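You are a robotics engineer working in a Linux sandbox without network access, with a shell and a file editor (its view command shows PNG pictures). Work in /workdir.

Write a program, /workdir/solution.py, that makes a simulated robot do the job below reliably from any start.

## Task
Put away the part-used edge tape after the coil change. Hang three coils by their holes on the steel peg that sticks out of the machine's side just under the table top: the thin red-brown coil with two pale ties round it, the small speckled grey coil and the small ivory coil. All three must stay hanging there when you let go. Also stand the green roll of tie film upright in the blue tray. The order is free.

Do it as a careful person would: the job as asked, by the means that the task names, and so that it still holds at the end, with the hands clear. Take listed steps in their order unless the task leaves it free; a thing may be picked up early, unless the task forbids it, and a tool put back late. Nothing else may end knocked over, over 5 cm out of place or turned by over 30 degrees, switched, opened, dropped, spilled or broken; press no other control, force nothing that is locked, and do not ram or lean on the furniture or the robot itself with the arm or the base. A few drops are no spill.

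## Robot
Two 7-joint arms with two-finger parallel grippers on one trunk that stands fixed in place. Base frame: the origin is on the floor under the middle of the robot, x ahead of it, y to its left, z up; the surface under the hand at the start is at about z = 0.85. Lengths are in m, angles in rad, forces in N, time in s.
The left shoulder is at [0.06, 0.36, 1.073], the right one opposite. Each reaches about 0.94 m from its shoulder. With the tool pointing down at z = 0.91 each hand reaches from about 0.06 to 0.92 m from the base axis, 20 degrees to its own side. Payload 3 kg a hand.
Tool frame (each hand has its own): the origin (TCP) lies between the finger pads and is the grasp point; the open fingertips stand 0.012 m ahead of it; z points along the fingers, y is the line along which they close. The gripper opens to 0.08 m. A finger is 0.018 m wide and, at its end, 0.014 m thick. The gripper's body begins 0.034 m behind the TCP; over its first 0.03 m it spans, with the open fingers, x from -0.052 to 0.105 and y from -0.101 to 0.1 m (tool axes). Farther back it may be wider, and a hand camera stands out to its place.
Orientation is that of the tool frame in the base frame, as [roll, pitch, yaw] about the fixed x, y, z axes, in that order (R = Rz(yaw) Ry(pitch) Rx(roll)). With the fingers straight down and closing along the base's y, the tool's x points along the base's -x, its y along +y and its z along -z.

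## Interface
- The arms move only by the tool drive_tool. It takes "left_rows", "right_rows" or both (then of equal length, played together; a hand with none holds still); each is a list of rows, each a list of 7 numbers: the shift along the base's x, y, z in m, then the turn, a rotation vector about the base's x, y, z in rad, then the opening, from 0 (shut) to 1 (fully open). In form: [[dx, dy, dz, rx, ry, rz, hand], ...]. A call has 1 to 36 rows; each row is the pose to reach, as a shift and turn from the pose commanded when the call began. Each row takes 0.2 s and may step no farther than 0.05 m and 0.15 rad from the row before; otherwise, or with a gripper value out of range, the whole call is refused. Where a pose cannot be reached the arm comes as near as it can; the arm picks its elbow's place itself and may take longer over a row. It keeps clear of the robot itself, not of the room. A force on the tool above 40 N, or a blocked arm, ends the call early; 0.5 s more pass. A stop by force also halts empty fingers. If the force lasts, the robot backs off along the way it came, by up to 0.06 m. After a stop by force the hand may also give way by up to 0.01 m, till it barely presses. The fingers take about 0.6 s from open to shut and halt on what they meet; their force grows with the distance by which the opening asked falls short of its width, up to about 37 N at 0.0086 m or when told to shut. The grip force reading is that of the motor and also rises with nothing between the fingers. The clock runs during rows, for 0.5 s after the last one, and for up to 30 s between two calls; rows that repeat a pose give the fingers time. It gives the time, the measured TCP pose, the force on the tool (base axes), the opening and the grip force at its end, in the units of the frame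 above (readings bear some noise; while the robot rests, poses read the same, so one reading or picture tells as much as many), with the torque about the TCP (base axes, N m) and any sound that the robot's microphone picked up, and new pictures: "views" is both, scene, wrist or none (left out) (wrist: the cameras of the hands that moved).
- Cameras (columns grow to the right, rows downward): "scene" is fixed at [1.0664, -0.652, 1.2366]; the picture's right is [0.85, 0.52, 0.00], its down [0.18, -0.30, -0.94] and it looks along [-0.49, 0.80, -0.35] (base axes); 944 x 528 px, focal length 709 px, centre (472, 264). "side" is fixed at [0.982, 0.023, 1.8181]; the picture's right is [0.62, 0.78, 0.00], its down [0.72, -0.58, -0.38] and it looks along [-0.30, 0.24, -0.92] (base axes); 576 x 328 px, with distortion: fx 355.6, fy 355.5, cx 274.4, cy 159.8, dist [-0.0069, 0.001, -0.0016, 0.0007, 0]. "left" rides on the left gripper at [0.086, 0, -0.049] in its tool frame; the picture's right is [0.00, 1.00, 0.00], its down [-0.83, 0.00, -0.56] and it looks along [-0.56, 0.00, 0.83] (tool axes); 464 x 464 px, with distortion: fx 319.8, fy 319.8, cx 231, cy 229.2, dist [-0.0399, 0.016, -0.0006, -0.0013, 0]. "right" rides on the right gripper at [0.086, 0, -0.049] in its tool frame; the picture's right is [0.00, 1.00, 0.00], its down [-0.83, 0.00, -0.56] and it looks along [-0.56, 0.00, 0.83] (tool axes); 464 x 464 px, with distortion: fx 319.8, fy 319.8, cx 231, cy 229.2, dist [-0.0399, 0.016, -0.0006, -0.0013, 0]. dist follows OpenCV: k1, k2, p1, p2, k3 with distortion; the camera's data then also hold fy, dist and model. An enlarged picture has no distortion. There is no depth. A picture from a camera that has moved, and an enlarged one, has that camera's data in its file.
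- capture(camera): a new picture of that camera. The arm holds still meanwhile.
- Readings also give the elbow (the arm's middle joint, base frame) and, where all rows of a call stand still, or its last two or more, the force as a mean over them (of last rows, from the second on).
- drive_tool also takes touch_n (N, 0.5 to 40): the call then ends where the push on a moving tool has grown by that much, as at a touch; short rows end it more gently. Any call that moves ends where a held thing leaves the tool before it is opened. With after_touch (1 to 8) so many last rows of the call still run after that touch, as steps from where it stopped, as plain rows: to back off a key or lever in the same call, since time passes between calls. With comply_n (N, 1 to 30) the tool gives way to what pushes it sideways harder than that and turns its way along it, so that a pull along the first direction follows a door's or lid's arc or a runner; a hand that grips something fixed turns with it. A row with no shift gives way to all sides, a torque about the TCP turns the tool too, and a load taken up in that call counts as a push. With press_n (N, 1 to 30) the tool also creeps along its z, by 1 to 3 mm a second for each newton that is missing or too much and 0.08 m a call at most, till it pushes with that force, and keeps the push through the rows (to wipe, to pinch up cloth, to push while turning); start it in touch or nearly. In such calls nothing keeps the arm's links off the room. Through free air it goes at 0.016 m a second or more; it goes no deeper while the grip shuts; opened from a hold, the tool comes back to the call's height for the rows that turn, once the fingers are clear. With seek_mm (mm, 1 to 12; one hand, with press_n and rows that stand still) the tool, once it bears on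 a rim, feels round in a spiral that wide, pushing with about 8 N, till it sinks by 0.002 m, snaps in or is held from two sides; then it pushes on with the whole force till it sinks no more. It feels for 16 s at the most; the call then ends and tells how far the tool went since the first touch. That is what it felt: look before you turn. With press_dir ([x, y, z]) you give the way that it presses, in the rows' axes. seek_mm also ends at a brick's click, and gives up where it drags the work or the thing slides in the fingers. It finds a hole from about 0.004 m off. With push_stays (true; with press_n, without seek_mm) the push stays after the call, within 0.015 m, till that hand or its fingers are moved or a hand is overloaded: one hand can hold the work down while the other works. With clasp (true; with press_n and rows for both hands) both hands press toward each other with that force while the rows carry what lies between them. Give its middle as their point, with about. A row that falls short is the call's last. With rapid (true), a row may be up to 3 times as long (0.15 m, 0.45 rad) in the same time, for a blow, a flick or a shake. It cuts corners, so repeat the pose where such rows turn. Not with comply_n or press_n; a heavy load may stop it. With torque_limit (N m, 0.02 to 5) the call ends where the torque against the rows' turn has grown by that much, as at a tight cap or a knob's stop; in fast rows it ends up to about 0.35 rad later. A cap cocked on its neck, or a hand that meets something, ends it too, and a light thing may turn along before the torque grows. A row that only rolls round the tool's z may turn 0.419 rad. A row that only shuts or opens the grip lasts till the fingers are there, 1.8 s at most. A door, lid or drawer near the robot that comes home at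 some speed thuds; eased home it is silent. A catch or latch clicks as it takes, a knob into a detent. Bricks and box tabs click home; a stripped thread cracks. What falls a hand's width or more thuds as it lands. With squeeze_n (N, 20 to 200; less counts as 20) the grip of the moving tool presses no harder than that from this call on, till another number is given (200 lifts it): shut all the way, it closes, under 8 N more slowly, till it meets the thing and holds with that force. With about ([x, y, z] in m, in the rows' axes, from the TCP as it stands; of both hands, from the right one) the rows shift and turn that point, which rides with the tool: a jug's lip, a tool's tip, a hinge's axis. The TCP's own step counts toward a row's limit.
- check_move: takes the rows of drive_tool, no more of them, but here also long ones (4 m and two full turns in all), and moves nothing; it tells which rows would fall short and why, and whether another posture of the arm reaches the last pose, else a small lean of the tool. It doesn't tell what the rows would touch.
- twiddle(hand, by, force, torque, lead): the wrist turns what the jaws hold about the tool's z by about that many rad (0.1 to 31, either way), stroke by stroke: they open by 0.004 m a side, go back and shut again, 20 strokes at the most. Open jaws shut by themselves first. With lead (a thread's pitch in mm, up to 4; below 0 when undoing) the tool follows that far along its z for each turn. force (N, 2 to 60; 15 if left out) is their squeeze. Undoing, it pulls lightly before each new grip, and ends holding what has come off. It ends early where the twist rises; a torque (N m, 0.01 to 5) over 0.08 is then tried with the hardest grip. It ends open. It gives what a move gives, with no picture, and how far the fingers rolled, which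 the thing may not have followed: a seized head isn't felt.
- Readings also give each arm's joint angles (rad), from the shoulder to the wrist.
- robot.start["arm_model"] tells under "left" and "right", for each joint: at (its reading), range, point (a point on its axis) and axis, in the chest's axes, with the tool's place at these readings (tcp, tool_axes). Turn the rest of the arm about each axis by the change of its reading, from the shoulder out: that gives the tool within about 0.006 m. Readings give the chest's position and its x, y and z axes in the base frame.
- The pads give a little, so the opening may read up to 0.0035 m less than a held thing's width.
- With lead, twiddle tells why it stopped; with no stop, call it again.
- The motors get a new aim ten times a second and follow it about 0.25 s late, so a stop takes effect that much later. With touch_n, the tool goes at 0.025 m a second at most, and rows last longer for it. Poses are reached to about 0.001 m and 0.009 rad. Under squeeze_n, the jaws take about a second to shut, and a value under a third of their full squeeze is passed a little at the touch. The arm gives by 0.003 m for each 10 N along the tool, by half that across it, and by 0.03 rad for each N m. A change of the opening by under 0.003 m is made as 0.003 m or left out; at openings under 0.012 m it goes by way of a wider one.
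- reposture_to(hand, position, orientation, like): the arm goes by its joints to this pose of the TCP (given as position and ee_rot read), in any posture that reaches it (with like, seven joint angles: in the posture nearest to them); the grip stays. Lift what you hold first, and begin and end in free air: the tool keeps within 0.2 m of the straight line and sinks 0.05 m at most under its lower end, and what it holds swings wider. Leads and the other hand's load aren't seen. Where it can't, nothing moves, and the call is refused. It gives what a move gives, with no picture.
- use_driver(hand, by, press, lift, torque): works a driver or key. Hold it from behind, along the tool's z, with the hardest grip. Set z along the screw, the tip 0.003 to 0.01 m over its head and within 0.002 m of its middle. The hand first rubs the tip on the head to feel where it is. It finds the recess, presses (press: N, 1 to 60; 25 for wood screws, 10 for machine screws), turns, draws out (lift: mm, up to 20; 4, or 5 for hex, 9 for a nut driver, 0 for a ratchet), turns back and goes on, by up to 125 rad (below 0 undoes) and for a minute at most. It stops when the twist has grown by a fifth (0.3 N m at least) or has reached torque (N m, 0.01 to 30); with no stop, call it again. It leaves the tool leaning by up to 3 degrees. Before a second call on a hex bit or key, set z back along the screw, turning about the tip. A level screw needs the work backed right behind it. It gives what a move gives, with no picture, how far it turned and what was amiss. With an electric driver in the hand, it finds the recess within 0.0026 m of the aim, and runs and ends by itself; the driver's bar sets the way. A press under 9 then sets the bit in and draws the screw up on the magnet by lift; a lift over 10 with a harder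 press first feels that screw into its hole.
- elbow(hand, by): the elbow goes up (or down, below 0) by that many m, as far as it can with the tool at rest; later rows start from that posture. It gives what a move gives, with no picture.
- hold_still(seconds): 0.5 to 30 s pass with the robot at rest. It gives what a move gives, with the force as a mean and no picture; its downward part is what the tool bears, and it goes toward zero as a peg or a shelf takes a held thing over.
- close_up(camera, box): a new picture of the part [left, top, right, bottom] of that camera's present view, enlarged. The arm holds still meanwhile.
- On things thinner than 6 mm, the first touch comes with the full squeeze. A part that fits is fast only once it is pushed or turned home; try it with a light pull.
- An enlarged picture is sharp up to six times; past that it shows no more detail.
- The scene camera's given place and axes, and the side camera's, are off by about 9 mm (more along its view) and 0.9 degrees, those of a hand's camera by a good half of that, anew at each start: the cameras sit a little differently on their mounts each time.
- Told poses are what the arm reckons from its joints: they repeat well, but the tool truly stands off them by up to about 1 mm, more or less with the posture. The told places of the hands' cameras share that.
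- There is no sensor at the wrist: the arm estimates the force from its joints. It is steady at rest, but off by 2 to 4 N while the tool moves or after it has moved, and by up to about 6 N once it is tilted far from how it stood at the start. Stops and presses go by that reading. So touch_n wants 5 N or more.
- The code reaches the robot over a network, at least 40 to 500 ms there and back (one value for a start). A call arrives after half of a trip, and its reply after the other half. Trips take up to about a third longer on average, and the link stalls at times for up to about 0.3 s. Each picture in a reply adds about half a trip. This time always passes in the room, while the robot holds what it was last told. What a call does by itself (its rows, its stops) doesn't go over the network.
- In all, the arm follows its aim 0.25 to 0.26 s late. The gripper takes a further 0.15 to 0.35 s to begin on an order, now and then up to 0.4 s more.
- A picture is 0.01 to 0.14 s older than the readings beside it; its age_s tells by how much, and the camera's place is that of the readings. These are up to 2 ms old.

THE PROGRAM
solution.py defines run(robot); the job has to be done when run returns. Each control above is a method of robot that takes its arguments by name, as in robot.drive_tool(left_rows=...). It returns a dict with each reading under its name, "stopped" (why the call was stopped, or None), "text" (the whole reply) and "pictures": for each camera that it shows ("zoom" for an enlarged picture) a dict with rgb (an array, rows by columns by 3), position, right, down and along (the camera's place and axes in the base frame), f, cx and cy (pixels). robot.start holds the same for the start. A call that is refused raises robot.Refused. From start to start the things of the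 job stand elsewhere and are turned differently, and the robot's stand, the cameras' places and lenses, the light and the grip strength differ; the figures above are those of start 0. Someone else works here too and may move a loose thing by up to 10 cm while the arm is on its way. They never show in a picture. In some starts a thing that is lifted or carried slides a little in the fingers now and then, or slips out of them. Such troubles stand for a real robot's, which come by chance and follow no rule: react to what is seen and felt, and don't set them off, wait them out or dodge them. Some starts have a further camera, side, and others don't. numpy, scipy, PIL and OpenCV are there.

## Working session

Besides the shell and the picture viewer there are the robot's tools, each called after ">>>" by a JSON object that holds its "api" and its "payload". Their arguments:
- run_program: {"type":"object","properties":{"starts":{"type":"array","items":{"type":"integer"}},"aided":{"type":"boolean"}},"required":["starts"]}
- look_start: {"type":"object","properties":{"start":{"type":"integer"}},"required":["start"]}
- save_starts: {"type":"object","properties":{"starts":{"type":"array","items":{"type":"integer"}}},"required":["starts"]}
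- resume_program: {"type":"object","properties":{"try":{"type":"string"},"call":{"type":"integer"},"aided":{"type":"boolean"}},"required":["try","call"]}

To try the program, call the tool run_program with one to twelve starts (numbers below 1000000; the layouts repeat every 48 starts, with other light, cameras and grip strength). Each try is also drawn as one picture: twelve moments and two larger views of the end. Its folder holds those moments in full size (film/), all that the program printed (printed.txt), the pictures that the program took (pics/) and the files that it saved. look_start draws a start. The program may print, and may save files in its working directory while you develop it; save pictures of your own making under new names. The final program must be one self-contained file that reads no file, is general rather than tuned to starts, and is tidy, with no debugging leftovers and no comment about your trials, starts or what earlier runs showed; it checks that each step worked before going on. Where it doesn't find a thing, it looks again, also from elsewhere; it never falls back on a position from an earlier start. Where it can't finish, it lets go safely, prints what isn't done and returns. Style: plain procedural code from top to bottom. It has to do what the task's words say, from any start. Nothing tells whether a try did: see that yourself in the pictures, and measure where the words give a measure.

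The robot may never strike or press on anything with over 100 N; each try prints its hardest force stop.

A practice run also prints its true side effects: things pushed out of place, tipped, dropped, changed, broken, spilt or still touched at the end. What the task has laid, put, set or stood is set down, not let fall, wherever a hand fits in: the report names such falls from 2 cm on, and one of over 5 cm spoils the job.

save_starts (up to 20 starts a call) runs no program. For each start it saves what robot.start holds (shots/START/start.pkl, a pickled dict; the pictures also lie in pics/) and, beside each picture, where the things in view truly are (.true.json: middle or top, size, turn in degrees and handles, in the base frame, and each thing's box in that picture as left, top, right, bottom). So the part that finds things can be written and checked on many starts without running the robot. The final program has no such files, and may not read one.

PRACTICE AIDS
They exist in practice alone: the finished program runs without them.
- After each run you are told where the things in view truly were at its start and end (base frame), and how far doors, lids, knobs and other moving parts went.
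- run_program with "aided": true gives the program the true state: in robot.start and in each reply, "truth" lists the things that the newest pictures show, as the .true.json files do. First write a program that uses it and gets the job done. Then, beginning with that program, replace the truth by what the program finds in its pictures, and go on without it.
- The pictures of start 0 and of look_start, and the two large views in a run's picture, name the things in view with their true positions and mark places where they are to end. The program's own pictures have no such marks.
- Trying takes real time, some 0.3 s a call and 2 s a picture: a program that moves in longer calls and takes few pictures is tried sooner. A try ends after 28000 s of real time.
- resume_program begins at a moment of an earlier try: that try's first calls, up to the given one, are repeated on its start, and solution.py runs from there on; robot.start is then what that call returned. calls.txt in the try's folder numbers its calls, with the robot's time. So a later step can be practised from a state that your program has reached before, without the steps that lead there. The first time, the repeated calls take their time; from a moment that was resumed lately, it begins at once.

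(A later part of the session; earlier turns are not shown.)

>>> {"api": "run_program", "payload": {"starts": [76,73,82,83,48,49,53,59,61,62,67,69], "aided": true}}

```text
start 76: the program ran to its end; ended at 422 s after 171 calls; force stops 0; side effects: none; picture: runs/022_start76/film.png
truly, at the start (base frame, m): red-brown tape coil middle [0.422, 0.299, 0.861], turned 46.0 degrees; coil peg top [0.436, 0.012, 0.757], turned -45.0 degrees; small grey tape coil middle [0.628, 0.028, 0.859], turned 33.0 degrees; small ivory tape coil middle [0.714, 0.361, 0.866], turned -135.0 degrees; green tie film roll middle [0.745, 0.619, 0.886], turned 167.0 degrees; offcut tray top [0.555, 0.588, 0.854], turned -119.0 degrees; part label middle [0.834, -0.042, 0.868], turned -135.0 degrees; oak drawer panel middle [0.834, -0.042, 0.859], turned -135.0 degrees; hard felt pad middle [0.792, 0.184, 0.862], turned -55.0 degrees; tape offcut middle [0.54, 0.586, 0.854], turned -119.0 degrees; blue offcut tray middle [0.555, 0.588, 0.872], turned -119.0 degrees; tape offcut middle [0.523, 0.608, 0.854], turned -119.0 degrees; tape offcut middle [0.583, 0.557, 0.854], turned -119.0 degrees; tape offcut middle [0.567, 0.58, 0.854], turned -119.0 degrees; shelf label middle [0.914, 0.201, 0.868], turned -132.0 degrees; orange tape tip middle [0.9, -0.238, 0.861], turned to -0.0 degrees (shut -60.0, open 60.0)
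truly, at the end (base frame, m): red-brown tape coil middle [0.456, 0.032, 0.656], turned 134.0 degrees; coil peg top [0.436, 0.012, 0.757], turned -45.0 degrees; small grey tape coil middle [0.47, 0.048, 0.678], turned 135.0 degrees; small ivory tape coil middle [0.434, 0.012, 0.69], turned -48.0 degrees; green tie film roll middle [0.549, 0.586, 0.891], turned 100.0 degrees; offcut tray top [0.555, 0.588, 0.854], turned -119.0 degrees; tape offcut middle [0.523, 0.608, 0.854], turned -119.0 degrees; tape offcut middle [0.54, 0.586, 0.854], turned -119.0 degrees; blue offcut tray middle [0.555, 0.588, 0.872], turned -119.0 degrees; tape offcut middle [0.567, 0.58, 0.854], turned -119.0 degrees; tape offcut middle [0.583, 0.557, 0.854], turned -119.0 degrees
truly, parts that move: orange tape tip turns from -60 (shut) to 60 (open) degrees: -0 at the start, -0 to -0 on the way, -0 at the end; loose tape end turns from -60 (shut) to 60 (open) degrees: -0 at the start, -0 to -0 on the way, -0 at the end; edge cleaner spray bottle trigger turns from 0 (shut) to 20 (open) degrees: -0 at the start, -0 to -0 on the way, -0 at the end
setback in hang_coil red: it isn't seen hanging
not done: the red coil doesn't hang on the peg
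t 422, 34 pictures

start 73: the program ran to its end; ended at 338 s after 143 calls; force stops 0; side effects: none; picture: runs/022_start73/film.png
truly, at the start (base frame, m): red-brown tape coil middle [0.554, 0.297, 0.861], turned 140.0 degrees; coil peg top [0.578, 0.012, 0.757], turned -45.0 degrees; small grey tape coil middle [0.771, 0.067, 0.859], turned 36.0 degrees; small ivory tape coil middle [0.865, 0.33, 0.866], turned -137.0 degrees; green tie film roll middle [0.938, 0.497, 0.886], turned 132.0 degrees; offcut tray top [0.688, 0.589, 0.854], turned 22.0 degrees
truly, at the end (base frame, m): red-brown tape coil middle [0.582, 0.016, 0.658], turned 163.0 degrees; coil peg top [0.578, 0.012, 0.757], turned -45.0 degrees; small grey tape coil middle [0.602, 0.036, 0.678], turned 135.0 degrees; small ivory tape coil middle [0.559, -0.007, 0.693], turned -46.0 degrees; green tie film roll middle [0.686, 0.592, 0.891], turned 95.0 degrees; offcut tray top [0.688, 0.589, 0.854], turned 22.0 degrees
truly, parts that move: orange tape tip turns from -60 (shut) to 60 (open) degrees: -0 at the start, -0 to -0 on the way, -0 at the end
t 338, 26 pictures

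start 82: the program ran to its end; ended at 372 s after 169 calls; force stops 0; side effects: none; picture: runs/022_start82/film.png
truly, at the start (base frame, m): red-brown tape coil middle [0.587, 0.347, 0.861], turned -135.0 degrees; coil peg top [0.613, 0.047, 0.757], turned -45.0 degrees; small grey tape coil middle [0.837, 0.095, 0.859], turned 52.0 degrees; small ivory tape coil middle [0.891, 0.396, 0.866], turned -135.0 degrees; green tie film roll middle [0.93, 0.546, 0.886], turned -51.0 degrees; offcut tray top [0.787, 0.639, 0.854], turned 51.0 degrees
truly, at the end (base frame, m): red-brown tape coil middle [0.618, 0.053, 0.657], turned -45.0 degrees; coil peg top [0.613, 0.047, 0.757], turned -45.0 degrees; small grey tape coil middle [0.638, 0.073, 0.679], turned 136.0 degrees; small ivory tape coil middle [0.596, 0.03, 0.693], turned -47.0 degrees; green tie film roll middle [0.787, 0.639, 0.891], turned -59.0 degrees; offcut tray top [0.787, 0.639, 0.854], turned 51.0 degrees
truly, parts that move: edge cleaner spray bottle trigger turns from 0 (shut) to 20 (open) degrees: -0 at the start, -0 to -0 on the way, -0 at the end
setback in hang_coil red: the grip failed
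t 372, 30 pictures

start 83: the program ran to its end; ended at 350 s after 140 calls; force stops 0; side effects: none; picture: runs/022_start83/film.png
truly, at the start (base frame, m): red-brown tape coil middle [0.481, 0.028, 0.861], turned -135.0 degrees; coil peg top [0.507, -0.271, 0.757], turned -45.0 degrees; small grey tape coil middle [0.685, -0.235, 0.859], turned 127.0 degrees; small ivory tape coil middle [0.812, 0.079, 0.866], turned 143.0 degrees; green tie film roll middle [0.885, 0.358, 0.886], turned 131.0 degrees; offcut tray top [0.642, 0.311, 0.854], turned -92.0 degrees; blue offcut tray middle [0.642, 0.311, 0.872], turned -92.0 degrees; tape offcut middle [0.629, 0.303, 0.854], turned -92.0 degrees; tape offcut middle [0.681, 0.297, 0.854], turned -92.0 degrees; tape offcut middle [0.656, 0.31, 0.854], turned -92.0 degrees; tape offcut middle [0.604, 0.315, 0.854], turned -92.0 degrees; lid middle [0.778, 0.439, 0.974], turned 135.0 degrees; hard felt pad middle [0.863, -0.099, 0.862], turned -55.0 degrees; part label middle [0.905, -0.325, 0.868], turned -135.0 degrees; glue pellet jar middle [0.778, 0.439, 0.914], turned 135.0 degrees; oak drawer panel middle [0.905, -0.325, 0.859], turned -135.0 degrees
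truly, at the end (base frame, m): red-brown tape coil middle [0.512, -0.266, 0.658], turned -44.0 degrees; coil peg top [0.507, -0.271, 0.757], turned -45.0 degrees; small grey tape coil middle [0.538, -0.24, 0.678], turned -52.0 degrees; small ivory tape coil middle [0.49, -0.287, 0.692], turned -58.0 degrees; green tie film roll middle [0.64, 0.312, 0.891], turned 131.0 degrees; offcut tray top [0.642, 0.311, 0.854], turned -92.0 degrees
truly, parts that move: edge cleaner spray bottle trigger turns from 0 (shut) to 20 (open) degrees: -0 at the start, -0 to -0 on the way, -0 at the end
setback in hang_coil red: the grip failed
setback in hang_coil red: it slipped out of the fingers
t 350, 25 pictures

start 48: the program ran to its end; ended at 344 s after 137 calls; force stops 0; side effects: none; picture: runs/022_start48/film.png
truly, at the start (base frame, m): red-brown tape coil middle [0.527, 0.228, 0.861], turned 130.0 degrees; coil peg top [0.578, -0.059, 0.757], turned -45.0 degrees; small grey tape coil middle [0.774, -0.013, 0.859], turned -23.0 degrees; small ivory tape coil middle [0.816, 0.308, 0.866], turned 122.0 degrees; green tie film roll middle [0.913, 0.489, 0.886], turned -65.0 degrees; offcut tray top [0.742, 0.571, 0.854], turned 130.0 degrees; tape offcut middle [0.704, 0.556, 0.854], turned 130.0 degrees; part label middle [0.976, -0.113, 0.868], turned -135.0 degrees; oak drawer panel middle [0.976, -0.113, 0.859], turned -135.0 degrees
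truly, at the end (base frame, m): red-brown tape coil middle [0.583, -0.053, 0.658], turned 157.0 degrees; coil peg top [0.578, -0.059, 0.757], turned -45.0 degrees; small grey tape coil middle [0.602, -0.035, 0.679], turned 128.0 degrees; small ivory tape coil middle [0.56, -0.077, 0.693], turned 142.0 degrees; green tie film roll middle [0.743, 0.568, 0.891], turned -65.0 degrees; offcut tray top [0.742, 0.571, 0.854], turned 130.0 degrees
truly, parts that move: edge cleaner spray bottle trigger turns from 0 (shut) to 20 (open) degrees: -0 at the start, -0 to -0 on the way, -0 at the end
t 344, 24 pictures

start 49: the program ran to its end; ended at 415 s after 157 calls; force stops 0; side effects: none; picture: runs/022_start49/film.png
truly, at the start (base frame, m): red-brown tape coil middle [0.552, 0.028, 0.861], turned -135.0 degrees; coil peg top [0.578, -0.271, 0.757], turned -45.0 degrees; small grey tape coil middle [0.702, -0.192, 0.859], turned 141.0 degrees; small ivory tape coil middle [0.841, 0.094, 0.866], turned 157.0 degrees; green tie film roll middle [0.93, 0.336, 0.886], turned -7.0 degrees; offcut tray top [0.717, 0.334, 0.854], turned 62.0 degrees; blue offcut tray middle [0.717, 0.334, 0.872], turned 62.0 degrees; tape offcut middle [0.705, 0.341, 0.854], turned 62.0 degrees; tape offcut middle [0.749, 0.314, 0.854], turned 62.0 degrees; tape offcut middle [0.688, 0.363, 0.854], turned 62.0 degrees; tape offcut middle [0.732, 0.336, 0.854], turned 62.0 degrees; lid middle [0.849, 0.438, 0.974], turned 135.0 degrees; glue pellet jar middle [0.849, 0.438, 0.914], turned 135.0 degrees
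truly, at the end (base frame, m): red-brown tape coil middle [0.586, -0.262, 0.658], turned -44.0 degrees; coil peg top [0.578, -0.271, 0.757], turned -45.0 degrees; small grey tape coil middle [0.605, -0.244, 0.679], turned -53.0 degrees; small ivory tape coil middle [0.56, -0.288, 0.693], turned -65.0 degrees; green tie film roll middle [0.716, 0.335, 0.891], turned -8.0 degrees; offcut tray top [0.717, 0.334, 0.854], turned 62.0 degrees
truly, parts that move: edge cleaner spray bottle trigger turns from 0 (shut) to 20 (open) degrees: -0 at the start, -0 to -0 on the way, -0 at the end
setback in hang_coil red: it is no longer where it was
t 415, 28 pictures

start 53: the program ran to its end; ended at 478 s after 230 calls; force stops 0; side effects: coil grey on the floor; picture: runs/022_start53/film.png
truly, at the start (base frame, m): red-brown tape coil middle [0.551, 0.311, 0.861], turned -135.0 degrees; coil peg top [0.578, 0.012, 0.757], turned -45.0 degrees; small grey tape coil middle [0.705, 0.11, 0.859], turned -129.0 degrees; small ivory tape coil middle [0.864, 0.403, 0.866], turned 172.0 degrees; green tie film roll middle [0.799, 0.621, 0.886], turned -168.0 degrees; offcut tray top [0.679, 0.562, 0.854], turned 139.0 degrees; tape offcut middle [0.644, 0.541, 0.854], turned 139.0 degrees; tape offcut middle [0.67, 0.552, 0.854], turned 139.0 degrees; blue offcut tray middle [0.679, 0.562, 0.872], turned 139.0 degrees; tape offcut middle [0.681, 0.578, 0.854], turned 139.0 degrees; tape offcut middle [0.706, 0.589, 0.854], turned 139.0 degrees; hard felt pad middle [0.933, 0.184, 0.862], turned -55.0 degrees
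truly, at the end (base frame, m): red-brown tape coil middle [0.544, 0.311, 0.861], turned -135.0 degrees; coil peg top [0.578, 0.012, 0.757], turned -45.0 degrees; small grey tape coil middle [0.522, -0.249, 0.009], turned 7.0 degrees; small ivory tape coil middle [0.788, 0.302, 0.866], turned 173.0 degrees; green tie film roll middle [0.679, 0.564, 0.891], turned -157.0 degrees; offcut tray top [0.679, 0.562, 0.854], turned 139.0 degrees
truly, parts that move: edge cleaner spray bottle trigger turns from 0 (shut) to 20 (open) degrees: -0 at the start, -0 to -0 on the way, -0 at the end
setback in hang_coil ivory: the right hand can't take it where it lies
setback in hang_coil ivory: the right hand can't take it where it lies
setback in hang_coil ivory: the right hand can't take it where it lies
setback in hang_coil ivory: the right hand can't take it where it lies
setback in hang_coil ivory: the grip failed
setback in hang_coil ivory: it slipped out of the fingers
setback in hang_coil ivory: the right hand can't take it where it lies
setback in hang_coil grey: it slipped out of the fingers
setback in hang_coil red: it is no longer where it was
setback in hang_coil red: it is no longer where it was
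setback in hang_coil red: it is no longer where it was
setback in hang_coil red: it is no longer where it was
setback in hang_coil red: it is no longer where it was
not done: the red coil doesn't hang on the peg
not done: the grey coil doesn't hang on the peg
not done: the ivory coil doesn't hang on the peg
t 477, 60 pictures

start 59: the program ran to its end; ended at 364 s after 158 calls; force stops 0; side effects: none; picture: runs/022_start59/film.png
truly, at the start (base frame, m): red-brown tape coil middle [0.488, 0.12, 0.861], turned -136.0 degrees; coil peg top [0.578, -0.2, 0.757], turned -45.0 degrees; small grey tape coil middle [0.756, -0.131, 0.859], turned 105.0 degrees; small ivory tape coil middle [0.856, 0.188, 0.866], turned -139.0 degrees; green tie film roll middle [0.918, 0.421, 0.886], turned -49.0 degrees; offcut tray top [0.657, 0.305, 0.854], turned 126.0 degrees; tape offcut middle [0.618, 0.292, 0.854], turned 126.0 degrees; blue offcut tray middle [0.657, 0.305, 0.872], turned 126.0 degrees; tape offcut middle [0.645, 0.297, 0.854], turned 126.0 degrees; tape offcut middle [0.662, 0.32, 0.854], turned 126.0 degrees; tape offcut middle [0.689, 0.325, 0.854], turned 126.0 degrees; lid middle [0.848, 0.509, 0.974], turned 135.0 degrees
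truly, at the end (base frame, m): red-brown tape coil middle [0.583, -0.195, 0.658], turned -46.0 degrees; coil peg top [0.578, -0.2, 0.757], turned -45.0 degrees; small grey tape coil middle [0.602, -0.176, 0.679], turned 178.0 degrees; small ivory tape coil middle [0.56, -0.218, 0.693], turned -73.0 degrees; green tie film roll middle [0.918, 0.421, 0.886], turned -49.0 degrees; offcut tray top [0.657, 0.305, 0.854], turned 126.0 degrees
truly, parts that move: edge cleaner spray bottle trigger turns from 0 (shut) to 20 (open) degrees: -0 at the start, -0 to -0 on the way, -0 at the end
setback in hang_coil grey: the grip failed
setback in stand_roll roll: it isn't where and as it was thought to be
setback in stand_roll roll: it isn't where and as it was thought to be
setback in stand_roll roll: it isn't where and as it was thought to be
setback in stand_roll roll: it isn't where and as it was thought to be
setback in stand_roll roll: it isn't where and as it was thought to be
not done: the green roll doesn't stand in the tray
t 364, 33 pictures

start 61: the program ran to its end; ended at 386 s after 152 calls; force stops 0; side effects: none; picture: runs/022_start61/film.png
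truly, at the start (base frame, m): red-brown tape coil middle [0.52, 0.128, 0.861], turned -118.0 degrees; coil peg top [0.578, -0.2, 0.757], turned -45.0 degrees; small grey tape coil middle [0.745, -0.107, 0.859], turned 119.0 degrees; small ivory tape coil middle [0.854, 0.181, 0.866], turned 135.0 degrees; green tie film roll middle [0.961, 0.435, 0.886], turned 91.0 degrees; offcut tray top [0.733, 0.388, 0.854], turned 154.0 degrees; tape offcut middle [0.705, 0.359, 0.854], turned 154.0 degrees; blue offcut tray middle [0.733, 0.388, 0.872], turned 154.0 degrees; tape offcut middle [0.726, 0.376, 0.854], turned 154.0 degrees; tape offcut middle [0.731, 0.404, 0.854], turned 154.0 degrees; tape offcut middle [0.752, 0.421, 0.854], turned 154.0 degrees; lid middle [0.848, 0.509, 0.974], turned 135.0 degrees; glue pellet jar middle [0.848, 0.509, 0.914], turned 135.0 degrees; hard felt pad middle [0.933, -0.028, 0.862], turned -55.0 degrees; part label middle [0.976, -0.254, 0.868], turned -135.0 degrees; oak drawer panel middle [0.976, -0.254, 0.859], turned -135.0 degrees
truly, at the end (base frame, m): red-brown tape coil middle [0.583, -0.194, 0.658], turned -44.0 degrees; coil peg top [0.578, -0.2, 0.757], turned -45.0 degrees; small grey tape coil middle [0.603, -0.175, 0.679], turned -70.0 degrees; small ivory tape coil middle [0.561, -0.217, 0.693], turned 141.0 degrees; green tie film roll middle [0.733, 0.392, 0.891], turned 65.0 degrees; offcut tray top [0.733, 0.388, 0.854], turned 154.0 degrees
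truly, parts that move: edge cleaner spray bottle trigger turns from 0 (shut) to 20 (open) degrees: -0 at the start, -0 to -0 on the way, -0 at the end
t 386, 26 pictures

start 62: the program ran to its end; ended at 375 s after 149 calls; force stops 0; side effects: none; picture: runs/022_start62/film.png
truly, at the start (base frame, m): red-brown tape coil middle [0.536, 0.122, 0.861], turned -45.0 degrees; coil peg top [0.578, -0.2, 0.757], turned -45.0 degrees; small grey tape coil middle [0.762, -0.124, 0.859], turned 139.0 degrees; small ivory tape coil middle [0.856, 0.148, 0.866], turned -135.0 degrees; green tie film roll middle [0.966, 0.239, 0.886], turned 127.0 degrees; offcut tray top [0.788, 0.316, 0.854], turned -137.0 degrees; tape offcut middle [0.764, 0.345, 0.854], turned -137.0 degrees; tape offcut middle [0.773, 0.319, 0.854], turned -137.0 degrees; blue offcut tray middle [0.788, 0.316, 0.872], turned -137.0 degrees; tape offcut middle [0.797, 0.305, 0.854], turned -137.0 degrees; tape offcut middle [0.806, 0.279, 0.854], turned -137.0 degrees; lid middle [0.849, 0.509, 0.974], turned 135.0 degrees
truly, at the end (base frame, m): red-brown tape coil middle [0.583, -0.196, 0.657], turned 53.0 degrees; coil peg top [0.578, -0.2, 0.757], turned -45.0 degrees; small grey tape coil middle [0.603, -0.175, 0.679], turned -48.0 degrees; small ivory tape coil middle [0.559, -0.219, 0.693], turned -53.0 degrees; green tie film roll middle [0.791, 0.316, 0.891], turned 113.0 degrees; offcut tray top [0.788, 0.316, 0.854], turned -137.0 degrees
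truly, parts that move: edge cleaner spray bottle trigger turns from 0 (shut) to 20 (open) degrees: -0 at the start, -0 to -0 on the way, -0 at the end
setback in hang_coil grey: it slipped out of the fingers
t 375, 26 pictures

start 67: the program ran to its end; ended at 288 s after 121 calls; force stops 0; side effects: none; picture: runs/022_start67/film.png
truly, at the start (base frame, m): red-brown tape coil middle [0.44, 0.035, 0.861], turned -126.0 degrees; coil peg top [0.507, -0.271, 0.757], turned -45.0 degrees; small grey tape coil middle [0.66, -0.141, 0.859], turned -45.0 degrees; small ivory tape coil middle [0.815, 0.058, 0.866], turned 44.0 degrees; green tie film roll middle [0.931, 0.322, 0.886], turned -52.0 degrees; offcut tray top [0.646, 0.289, 0.854], turned -103.0 degrees; blue offcut tray middle [0.646, 0.289, 0.872], turned -103.0 degrees; tape offcut middle [0.609, 0.301, 0.854], turned -103.0 degrees; tape offcut middle [0.631, 0.283, 0.854], turned -103.0 degrees; tape offcut middle [0.659, 0.285, 0.854], turned -103.0 degrees; tape offcut middle [0.681, 0.268, 0.854], turned -103.0 degrees; lid middle [0.778, 0.439, 0.974], turned 135.0 degrees; glue pellet jar middle [0.778, 0.439, 0.914], turned 135.0 degrees
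truly, at the end (base frame, m): red-brown tape coil middle [0.512, -0.265, 0.658], turned -44.0 degrees; coil peg top [0.507, -0.271, 0.757], turned -45.0 degrees; small grey tape coil middle [0.531, -0.247, 0.679], turned 127.0 degrees; small ivory tape coil middle [0.488, -0.29, 0.693], turned 137.0 degrees; green tie film roll middle [0.645, 0.291, 0.891], turned -67.0 degrees; offcut tray top [0.646, 0.289, 0.854], turned -103.0 degrees
truly, parts that move: edge cleaner spray bottle trigger turns from 0 (shut) to 20 (open) degrees: -0 at the start, -0 to -0 on the way, -0 at the end
t 288, 22 pictures

start 69: the program ran to its end; ended at 352 s after 153 calls; force stops 0; side effects: none; picture: runs/022_start69/film.png
truly, at the start (base frame, m): red-brown tape coil middle [0.486, 0.32, 0.861], turned -43.0 degrees; coil peg top [0.542, -0.023, 0.757], turned -45.0 degrees; small grey tape coil middle [0.733, 0.064, 0.859], turned 65.0 degrees; small ivory tape coil middle [0.829, 0.392, 0.866], turned 146.0 degrees; green tie film roll middle [0.899, 0.595, 0.886], turned 90.0 degrees; offcut tray top [0.653, 0.51, 0.854], turned -152.0 degrees; tape offcut middle [0.659, 0.469, 0.854], turned -153.0 degrees; blue offcut tray middle [0.653, 0.51, 0.872], turned -152.0 degrees; tape offcut middle [0.639, 0.517, 0.854], turned -152.0 degrees; tape offcut middle [0.658, 0.497, 0.854], turned -152.0 degrees; tape offcut middle [0.638, 0.545, 0.854], turned -152.0 degrees
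truly, at the end (base frame, m): red-brown tape coil middle [0.546, -0.02, 0.659], turned -22.0 degrees; coil peg top [0.542, -0.023, 0.757], turned -45.0 degrees; small grey tape coil middle [0.566, 0.0, 0.679], turned 139.0 degrees; small ivory tape coil middle [0.525, -0.041, 0.693], turned 142.0 degrees; green tie film roll middle [0.653, 0.513, 0.891], turned 118.0 degrees; offcut tray top [0.653, 0.51, 0.854], turned -153.0 degrees
truly, parts that move: orange tape tip turns from -60 (shut) to 60 (open) degrees: -0 at the start, -0 to -0 on the way, -0 at the end; loose tape end turns from -60 (shut) to 60 (open) degrees: -0 at the start, -0 to -0 on the way, -0 at the end; edge cleaner spray bottle trigger turns from 0 (shut) to 20 (open) degrees: -0 at the start, -0 to -0 on the way, -0 at the end
setback in hang_coil grey: the grip failed
t 352, 28 pictures
```

```bash
cd /workdir && grep -v "rise\|park>\|look>" runs/022_start53/trace.txt | cut -c1-135 | head -150
```

```text
PIC 0 survey right
SEE coil grey 0.715 0.109 0.850 0.40 err 10 -1 -9
PIC 1 survey left
SEE coil red 0.548 0.314 0.850 0.43 err -3 3 -11
SEE coil ivory 0.862 0.402 0.850 0.37 err -2 -1 -16
SEE coil grey 0.699 0.115 0.850 0.35 err -6 5 -9
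SEE tray tray 0.686 0.566 0.850 0.30 err 7 4 -4
SEE roll roll 0.803 0.624 0.886 0.16 err 4 3 0
PIC 2 calibrate left
SEE coil red 0.551 0.316 0.850 0.32 err 0 5 -11
PIC 3 calibrate left
SEE coil red 0.547 0.311 0.850 0.31 err -4 -0 -11
SEE tray tray 0.681 0.566 0.850 0.33 err 2 4 -4
SEE roll roll 0.832 0.653 0.886 0.39 err 33 32 0
SEE shift left -0.002 0.004 -0.002 0.00 
PIC 4 calibrate right
SEE coil ivory 0.696 0.106 0.850 0.26 err -168 -297 -16
PIC 5 calibrate right
SEE coil grey 0.710 0.122 0.850 0.30 err 5 12 -9
SEE tray tray 0.685 0.605 0.850 0.15 err 6 43 -4
SEE lying roll 0.835 0.640 0.880 0.60 err 36 19 -6
PIC 6 calibrate right
SEE coil red 0.572 0.305 0.850 0.19 err 21 -6 -11
PIC 7 calibrate right
SEE tray tray 0.685 0.604 0.850 0.27 err 6 42 -4
PIC 8 calibrate right
SEE coil grey 0.709 0.107 0.850 0.30 err 4 -3 -9
PIC 9 calibrate right
SEE coil grey 0.711 0.123 0.850 0.30 err 6 13 -9
SEE tray tray 0.685 0.607 0.850 0.15 err 6 45 -4
SEE lying roll 0.837 0.640 0.880 0.62 err 38 19 -6
PIC 10 locate_peg right
SEE rod peg 0.539 -0.041 0.757 0.98 err -65 -10 0
SEE coil grey 0.715 0.109 0.850 0.40 err 10 -1 -9
PIC 11 locate_peg right
PIC 12 locate_peg right
PIC 13 locate_peg right
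SEE stud peg 0.537 -0.033 0.786 0.38 err -61 -3 29
PIC 14 locate_coil left
SEE coil grey 0.706 0.110 0.850 0.44 err 1 -0 -9
PIC 15 locate_coil left
SEE coil red 0.555 0.314 0.850 0.48 err 4 3 -11
SEE coil grey 0.707 0.109 0.850 0.39 err 2 -1 -9
PIC 16 locate_coil left
SEE coil red 0.555 0.314 0.850 0.44 err 4 3 -11
SEE coil grey 0.707 0.109 0.850 0.41 err 2 -1 -9
PIC 17 survey right
SEE coil grey 0.716 0.109 0.850 0.41 err 11 -1 -9
PIC 18 survey left
SEE coil red 0.553 0.312 0.850 0.50 err 2 1 -11
SEE coil ivory 0.868 0.401 0.850 0.36 err 4 -2 -16
SEE coil grey 0.705 0.110 0.850 0.36 err -0 -0 -9
SEE tray tray 0.690 0.565 0.850 0.24 err 11 3 -4
SEE roll roll 0.809 0.624 0.886 0.30 err 10 3 0
  l t93 approach>travel p 0.780 0.367 1.060 e 0.9/0.002 q -0.03 0.57 0.03 1.28 -0.02 1.29 -1.12 F 0 -2 -1 w 0.0801 g0  
  l t95 take_coil>approach p 0.800 0.367 0.939 e 0.5/0.002 q -0.04 0.74 0.03 1.32 -0.03 1.09 -1.12 F 0 -0 -0 w 0.0519 g0  
PIC 19 approach left
SEE coil ivory 0.866 0.404 0.850 0.33 err 2 1 -16
  l t99 take>feel p 0.798 0.371 0.869 e 0.4/0.002 q -0.04 0.82 0.04 1.36 -0.03 0.96 -1.12 F 1 0 -0 w 0.0519 g0  
  l t101 take>set_fingers p 0.798 0.371 0.869 e 0.3/0.003 q -0.04 0.82 0.04 1.35 -0.03 0.96 -1.12 F 0 -0 0 w 0.0168 g29  
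  l t103 carry_across>carry_to p 0.797 0.370 0.914 e 0.7/0.002 q -0.04 0.76 0.04 1.34 -0.03 1.04 -1.12 F 1 -0 -3 w 0.0168 g29  
  l t105 carry_across>carry_to p 0.727 0.295 0.914 e 0.1/0.002 q -0.02 0.55 0.13 1.72 -0.09 0.89 -1.51 F 1 0 -3 w 0.0168 g29  
  l t108 set_down>carry_by_feel p 0.727 0.295 0.869 e 6.0/0.005 q -0.02 0.61 0.13 1.73 -0.10 0.80 -1.51 F 0 0 -2 w 0.0168 g29 stopped i
  l t109 let_go>set_fingers p 0.727 0.295 0.869 e 0.1/0.002 q -0.02 0.61 0.13 1.73 -0.10 0.80 -1.50 F 1 -1 -1 w 0.0516 g0  
  l t111 set_down>let_go p 0.727 0.295 0.939 e 0.4/0.003 q -0.03 0.51 0.14 1.71 -0.09 0.92 -1.51 F 1 0 -1 w 0.0516 g0  
PIC 20 locate_coil right
SEE coil grey 0.711 0.111 0.850 0.29 err 6 1 -9
SEE coil ivory 0.813 0.298 0.850 0.21 err 12 9 -16
setback in hang_coil ivory: the right hand can't take it where it lies
PIC 21 locate_coil left
SEE coil ivory 0.700 0.124 0.850 0.31 err -101 -165 -16
PIC 22 locate_coil right
SEE coil grey 0.720 0.113 0.850 0.29 err 15 3 -9
SEE coil ivory 0.815 0.299 0.850 0.23 err 14 10 -16
setback in hang_coil ivory: the right hand can't take it where it lies
PIC 23 locate_coil left
SEE coil ivory 0.699 0.124 0.850 0.30 err -102 -165 -16
PIC 24 locate_coil right
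SEE coil grey 0.720 0.113 0.850 0.29 err 15 3 -9
SEE coil ivory 0.814 0.299 0.850 0.22 err 13 10 -16
setback in hang_coil ivory: the right hand can't take it where it lies
PIC 25 locate_coil left
SEE coil ivory 0.801 0.290 0.850 0.29 err -0 1 -16
  l t161 approach>travel p 0.743 0.338 1.060 e 0.4/0.004 q -0.01 0.43 0.06 1.51 -0.02 1.20 -2.22 F 0 1 -2 w 0.0798 g0  
  l t162 take_coil>approach p 0.743 0.338 0.939 e 0.5/0.004 q 0.01 0.54 0.02 1.65 -0.01 0.95 -2.23 F 1 -1 -1 w 0.0516 g0  
PIC 26 approach left
SEE coil ivory 0.802 0.289 0.850 0.31 err 1 0 -16
  l t167 take>feel p 0.743 0.338 0.870 e 0.8/0.004 q 0.01 0.65 0.03 1.67 -0.02 0.82 -2.22 F 0 0 0 w 0.0516 g0  
  l t168 take>set_fingers p 0.743 0.338 0.870 e 0.7/0.004 q 0.01 0.65 0.02 1.67 -0.02 0.82 -2.22 F 0 -1 -1 w 0.0189 g29  
  l t170 carry_across>carry_to p 0.744 0.338 0.914 e 0.5/0.004 q 0.01 0.58 0.03 1.65 -0.02 0.92 -2.22 F 1 -0 -3 w 0.0186 g29  
  l t172 carry_across>carry_to p 0.712 0.308 0.914 e 0.7/0.004 q 0.13 0.50 -0.06 1.79 0.03 0.85 -1.59 F 0 1 -3 w 0.0186 g28  
  l t176 set_down>carry_by_feel p 0.713 0.308 0.869 e 6.2/0.007 q 0.14 0.57 -0.07 1.81 0.05 0.76 -1.60 F 1 0 -1 w 0.0186 g29 stopped in
  l t178 let_go>set_fingers p 0.713 0.309 0.870 e 0.7/0.001 q 0.14 0.57 -0.07 1.80 0.05 0.76 -1.60 F 2 1 0 w 0.0513 g0  
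  l t180 set_down>let_go p 0.713 0.308 0.939 e 0.5/0.002 q 0.14 0.46 -0.07 1.78 0.04 0.90 -1.59 F 1 1 -2 w 0.0516 g0  
PIC 27 locate_coil right
SEE coil ivory 0.801 0.310 0.850 0.22 err 13 6 -16
SEE roll roll 0.817 0.647 0.886 inf err 18 26 0
setback in hang_coil ivory: the right hand can't take it where it lies
PIC 28 locate_coil left
SEE coil ivory 0.787 0.304 0.850 0.31 err -1 0 -16
  l t200 approach>travel p 0.728 0.352 1.060 e 0.4/0.005 q -0.01 0.38 0.02 1.58 -0.01 1.18 -2.23 F -0 -0 -2 w 0.0798 g0  
  l t202 take_coil>approach p 0.729 0.351 0.938 e 0.7/0.004 q -0.01 0.50 0.03 1.72 -0.02 0.93 -2.22 F 2 2 -1 w 0.0516 g0  
PIC 29 approach left
SEE coil ivory 0.789 0.304 0.850 0.32 err 1 -0 -16
  l t207 take>feel p 0.729 0.351 0.870 e 0.8/0.004 q -0.02 0.61 0.04 1.74 -0.03 0.80 -2.21 F -0 1 -2 w 0.0516 g0  
  l t208 take>set_fingers p 0.729 0.351 0.870 e 0.8/0.004 q -0.02 0.61 0.04 1.74 -0.03 0.80 -2.21 F -0 1 -2 w 0.0000 g20  
  l t209 take>set_fingers p 0.729 0.351 0.870 e 0.8/0.004 q -0.02 0.61 0.04 1.74 -0.03 0.80 -2.21 F -0 1 -2 w 0.0525 g0  
  l t211 take_coil>take p 0.728 0.352 0.939 e 0.3/0.005 q -0.03 0.50 0.05 1.72 -0.03 0.92 -2.22 F 1 0 -2 w 0.0525 g0  
setback in hang_coil ivory: the grip failed
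PIC 30 locate_coil left
SEE coil ivory 0.871 0.324 0.850 0.31 err 1 0 -16
  l t222 approach>travel p 0.779 0.328 1.060 e 0.5/0.003 q 0.02 0.57 0.03 1.28 -0.02 1.29 -1.56 F -0 -0 -0 w 0.0801 g0  
  l t224 take_coil>approach p 0.795 0.327 0.939 e 0.3/0.002 q 0.02 0.72 0.04 1.34 -0.03 1.07 -1.56 F 1 0 -0 w 0.0519 g0  
PIC 31 approach left
SEE coil ivory 0.872 0.326 0.850 0.32 err 2 2 -16
  l t228 take>feel p 0.796 0.328 0.870 e 0.9/0.003 q 0.01 0.82 0.04 1.36 -0.04 0.96 -1.55 F -1 0 -0 w 0.0519 g0  
  l t230 take>set_fingers p 0.797 0.328 0.870 e 0.9/0.003 q 0.01 0.82 0.04 1.36 -0.04 0.96 -1.55 F -0 0 -0 w 0.0186 g29  
  l t231 carry_across>carry_to p 0.796 0.329 0.915 e 0.7/0.003 q 0.01 0.76 0.04 1.35 -0.04 1.03 -1.55 F 0 -0 -2 w 0.0000 g23 stopped in
setback in hang_coil ivory: it slipped out of the fingers
  l t233 recover>set_fingers p 0.796 0.329 0.914 e 0.2/0.001 q 0.01 0.76 0.04 1.35 -0.04 1.03 -1.55 F 0 -0 -2 w 0.0516 g0  
PIC 32 locate_coil left
SEE coil ivory 0.868 0.326 0.850 0.30 err 0 -0 -16
  l t243 approach>travel p 0.779 0.330 1.060 e 0.3/0.004 q 0.02 0.57 0.04 1.28 -0.02 1.29 -1.56 F 2 -0 -2 w 0.0795 g0  
  l t244 take_coil>approach p 0.792 0.329 0.939 e 0.4/0.004 q 0.01 0.71 0.04 1.36 -0.03 1.07 -1.55 F 0 1 -0 w 0.0516 g0  
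PIC 33 approach left
SEE coil ivory 0.870 0.326 0.850 0.32 err 2 0 -16
  l t249 take>feel p 0.794 0.329 0.869 e 0.5/0.004 q 0.04 0.81 0.01 1.38 -0.01 0.95 -1.56 F 1 -1 0 w 0.0516 g0  
  l t250 take>set_fingers p 0.794 0.329 0.869 e 0.4/0.006 q 0.04 0.81 0.01 1.38 -0.01 0.95 -1.56 F 1 -1 1 w 0.0186 g29  
  l t252 carry_across>carry_to p 0.794 0.330 0.914 e 0.3/0.005 q 0.03 0.75 0.02 1.36 -0.02 1.03 -1.56 F 0 1 -4 w 0.0186 g29  
  l t254 carry_across>carry_to p 0.713 0.308 0.914 e 0.4/0.004 q 0.04 0.50 0.04 1.79 -0.03 0.85 -1.55 F 1 0 -2 w 0.0186 g28  
  l t257 set_down>carry_by_feel p 0.713 0.308 0.869 e 5.8/0.006 q 0.04 0.57 0.04 1.81 -0.04 0.76 -1.55 F 0 -1 -2 w 0.0186 g29 stopped i
  l t258 let_go>set_fingers p 0.713 0.308 0.869 e 0.1/0.009 q 0.04 0.57 0.04 1.80 -0.03 0.77 -1.55 F 1 -1 -2 w 0.0516 g0  
  l t260 set_down>let_go p 0.712 0.308 0.939 e 0.8/0.008 q 0.03 0.46 0.05 1.78 -0.03 0.90 -1.55 F -0 0 -3 w 0.0516 g0  
PIC 34 locate_coil right
SEE coil ivory 0.801 0.309 0.850 0.21 err 13 7 -16
SEE roll roll 0.817 0.648 0.886 inf err 18 27 0
setback in hang_coil ivory: the right hand can't take it where it lies
PIC 35 locate_coil right
SEE coil grey 0.718 0.114 0.850 0.30 err 13 4 -9
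  r t274 approach>travel p 0.644 0.060 1.060 e 0.5/0.004 q 0.58 0.57 0.06 1.28 -0.04 1.29 -1.55 F -0 -1 1 w 0.0801 g0  
  r t276 take_coil>approach p 0.649 0.064 0.934 e 0.2/0.003 q 0.60 0.69 0.03 1.41 -0.03 1.04 -1.56 F -0 2 1 w 0.0519 g0  
PIC 36 approach right
SEE coil grey 0.707 0.113 0.850 0.35 err 2 3 -9
  r t280 take>feel p 0.638 0.063 0.864 e 0.6/0.003 q 0.60 0.76 0.04 1.49 -0.04 0.89 -1.54 F 1 0 2 w 0.0519 g0  
  r t282 take>set_fingers p 0.638 0.063 0.864 e 0.7/0.003 q 0.60 0.76 0.04 1.49 -0.04 0.90 -1.54 F 1 -1 1 w 0.0177 g29  
  r t283 carry_across>carry_to p 0.638 0.063 0.909 e 0.6/0.003 q 0.59 0.69 0.05 1.48 -0.04 0.98 -1.54 F 0 -1 -1 w 0.0177 g29  
  r t284 carry_across>carry_to p 0.658 0.017 0.909 e 0.5/0.005 q 0.50 0.66 0.07 1.53 -0.05 0.95 -1.76 F 2 -0 -1 w 0.0177 g29  
  r t286 hang_coil>carry_to p 0.574 -0.067 0.956 e 120.9/0.005 q 0.47 0.26 0.04 2.04 -0.01 0.84 -1.83 F 0 0 -0 w 0.0000 g23 stopped in 
setback in hang_coil grey: it slipped out of the fingers
  r t288 recover>set_fingers p 0.574 -0.067 0.956 e 0.5/0.002 q 0.47 0.26 0.04 2.04 -0.01 0.84 -1.83 F 0 -0 -0 w 0.0522 g0  ['heard: th
```

```bash
cd /workdir && grep -H "SEE coil" runs/01[1-6]*/trace.txt runs/02*/trace.txt | awk '{if (sqrt($9*$9+$10*$10)>40) print $1,$3,$4,$5,$7,$9,$10}' | cut -c6- | sed 's/\/trace.txt:SEE//' | head -30; grep -h "SEE shift" runs/01[1-6]*/trace.txt runs/02*/trace.txt | awk '{printf "%.0f ", 1000*sqrt($4*$4+$5*$5+$6*$6)}'; echo; echo -- 59; sed -n '/locate_roll/,$p' runs/022_start59/trace.txt | grep -v "rise\|park\|look>" | cut -c1-130 | head -24; echo -- 76; grep -E "PIC|SEE (coil|hang|thread|stud|shift)|setback" runs/022_start76/trace.txt | cut -c1-100 | tr '\n' ';' | sed 's/PIC/\nPIC/g'
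```

```text
012_start3 grey 1.009 0.700 0.20 288 719
012_start32 grey 1.012 0.693 0.18 236 748
016_start60 ivory 0.980 -0.462 0.17 160 -858
021_start70 ivory 0.464 0.260 0.18 -329 -89
021_start73 grey 0.976 -0.678 0.17 205 -745
021_start76 red 1.005 -0.420 0.29 583 -719
021_start76 red 1.004 -0.419 0.30 582 -718
022_start53 ivory 0.696 0.106 0.26 -168 -297
022_start53 ivory 0.700 0.124 0.31 -101 -165
022_start53 ivory 0.699 0.124 0.30 -102 -165
5 7 21 8 9 6 9 8 3 0 7 7 4 9 8 4 6 10 10 5 4 7 21 8 9 8 12 5 3 0 9 4 8 5 10 8 9 7 12 10 15 9 5 6 9 8 1 4 9 6 6 13 7 5 11 5 6 6 6 8 4 5 7 8 14 3 5 9 6 6 8 8 8 10 6 7 7 6 5 6 6 14 5 13 4 14 7 9 6 6 4 8 8 14 3 6 5 8 6 9 11 
-- 59
PIC 23 locate_roll left
SEE tray tray 0.656 0.311 0.850 0.10 err -1 6 -4
SEE roll roll 0.926 0.428 0.886 0.07 err 8 7 0
SEE core core 11.016 0.00 
SEE jar jar 0.853 0.520 0.850 0.07 
SEE cup cup 0.948 0.556 0.850 0.62 
SEE plan roll -0.015 0.000 0.021 45.000 0.046 6.000 0.008 0.011 0.000 1.000 1.000 0.02 
  l t312 approach>travel p 0.841 0.383 1.060 e 0.4/0.004 q 0.35 0.63 -0.36 1.39 -0.65 0.89 -1.65 F -3 -2 -0 w 0.0796 g0  
  l t314 stand_roll>approach p 0.900 0.386 0.962 e 1.2/0.002 q 0.26 0.99 -0.32 1.03 -0.59 0.89 -1.66 F -0 -0 -0 w 0.0796 g0  
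PIC 24 approach left
SEE roll roll 0.914 0.422 0.886 0.20 err -4 1 0
SEE core core 11.682 0.00 
setback in stand_roll roll: it isn't where and as it was thought to be
PIC 25 locate_roll left
SEE tray tray 0.656 0.311 0.850 0.09 err -1 6 -4
SEE roll roll 0.926 0.429 0.886 0.07 err 8 8 0
SEE core core 11.180 0.00 
SEE jar jar 0.854 0.520 0.850 0.07 
SEE cup cup 0.949 0.557 0.850 0.61 
SEE plan roll -0.015 0.000 0.021 45.000 0.046 6.000 0.008 0.011 0.000 1.000 1.000 0.02 
  l t324 approach>travel p 0.841 0.383 1.060 e 0.4/0.007 q 0.37 0.64 -0.38 1.39 -0.63 0.88 -1.66 F -1 -2 1 w 0.0796 g0  
  l t325 stand_roll>approach p 0.901 0.385 0.961 e 1.1/0.002 q 0.27 0.99 -0.34 1.02 -0.56 0.90 -1.67 F -2 -2 1 w 0.0796 g0  
PIC 26 approach left
SEE roll roll 0.914 0.422 0.886 0.21 err -4 1 0
-- 76

PIC 0 survey right;SEE coil grey 0.634 0.028 0.850 0.38 err 6 -0 -9;
PIC 1 survey left;SEE coil red 0.431 0.300 0.850 0.48 err 9 1 -11;SEE coil grey 0.639 0.028 0.850 0.37 err 11 -0 -9;SEE coil ivory 0.727 0.362 0.850 0.28 err 13 1 -16;
PIC 2 calibrate left;SEE coil red 0.425 0.293 0.850 0.32 err 3 -6 -11;
PIC 3 calibrate left;SEE coil red 0.425 0.304 0.850 0.34 err 3 5 -11;SEE shift left -0.001 -0.006 -0.001 0.00 ;
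PIC 4 calibrate right;SEE coil grey 0.631 0.025 0.850 0.43 err 3 -3 -9;
PIC 5 calibrate right;SEE coil grey 0.631 0.031 0.850 0.37 err 3 3 -9;SEE shift right 0.003 -0.002 -0.004 0.00 ;
PIC 6 locate_peg right;SEE coil grey 0.631 0.030 0.850 0.38 err 3 2 -9;
PIC 7 locate_peg right;
PIC 8 locate_peg right;
PIC 9 locate_peg right;SEE stud peg 0.393 -0.031 0.775 0.50 err -61 -0 18;
PIC 10 locate_coil right;SEE coil grey 0.628 0.028 0.850 0.43 err -0 -0 -9;
PIC 11 approach right;SEE coil grey 0.629 0.028 0.850 0.42 err 1 -0 -9;SEE thread grey 0.112 0.112 -0.005 -0.004 0.00 ;
PIC 12 hangs right;SEE hanging grey 0.455 0.029 0.679 0.30 err -8 -8 0;
PIC 13 locate_coil right;SEE coil red 0.422 0.300 0.850 0.39 err -0 1 -11;
PIC 14 approach right;SEE coil red 0.422 0.301 0.850 0.29 err -0 2 -11;SEE thread red 0.088 0.087 0.033 0.020 0.00 ;SEE thread red 0.088 0.087 0.020 0.016 0.00 ;
PIC 15 hangs right;SEE hanging red 0.434 0.008 0.658 0.17 err 8 6 -2;setback in hang_coil red: it isn't seen hanging;
PIC 16 locate_coil right;
PIC 17 locate_coil right;
PIC 18 locate_coil right;
PIC 19 survey right;
PIC 20 survey left;SEE coil ivory 0.719 0.360 0.850 0.30 err 5 -1 -16;
PIC 21 survey right;
PIC 22 survey left;SEE coil ivory 0.716 0.362 0.850 0.29 err 2 1 -16;
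PIC 23 survey right;SEE coil ivory 0.719 0.363 0.850 0.26 err 5 2 -16;
PIC 24 survey left;SEE coil ivory 0.717 0.360 0.850 0.30 err 3 -1 -16;
PIC 25 hangs right;SEE hanging red 0.433 0.007 0.658 0.11 err 7 6 -2;
PIC 26 locate_coil left;SEE coil ivory 0.711 0.360 0.850 0.32 err -3 -1 -16;
PIC 27 approach left;SEE coil ivory 0.713 0.365 0.850 0.31 err -1 4 -16;
PIC 28 locate_coil right;SEE coil ivory 0.548 0.119 0.850 0.33 err -1 -1 -16;
PIC 29 approach right;SEE coil ivory 0.552 0.119 0.850 0.34 err 3 -1 -16;SEE thread ivory 0.085 0.087 -0.000 0.002 0.00 ;
PIC 30 hangs right;SEE hanging ivory 0.426 0.001 0.690 0.21 err -8 -11 -0;
PIC 31 locate_roll left;
PIC 32 approach left;
PIC 33 locate_roll left;
```

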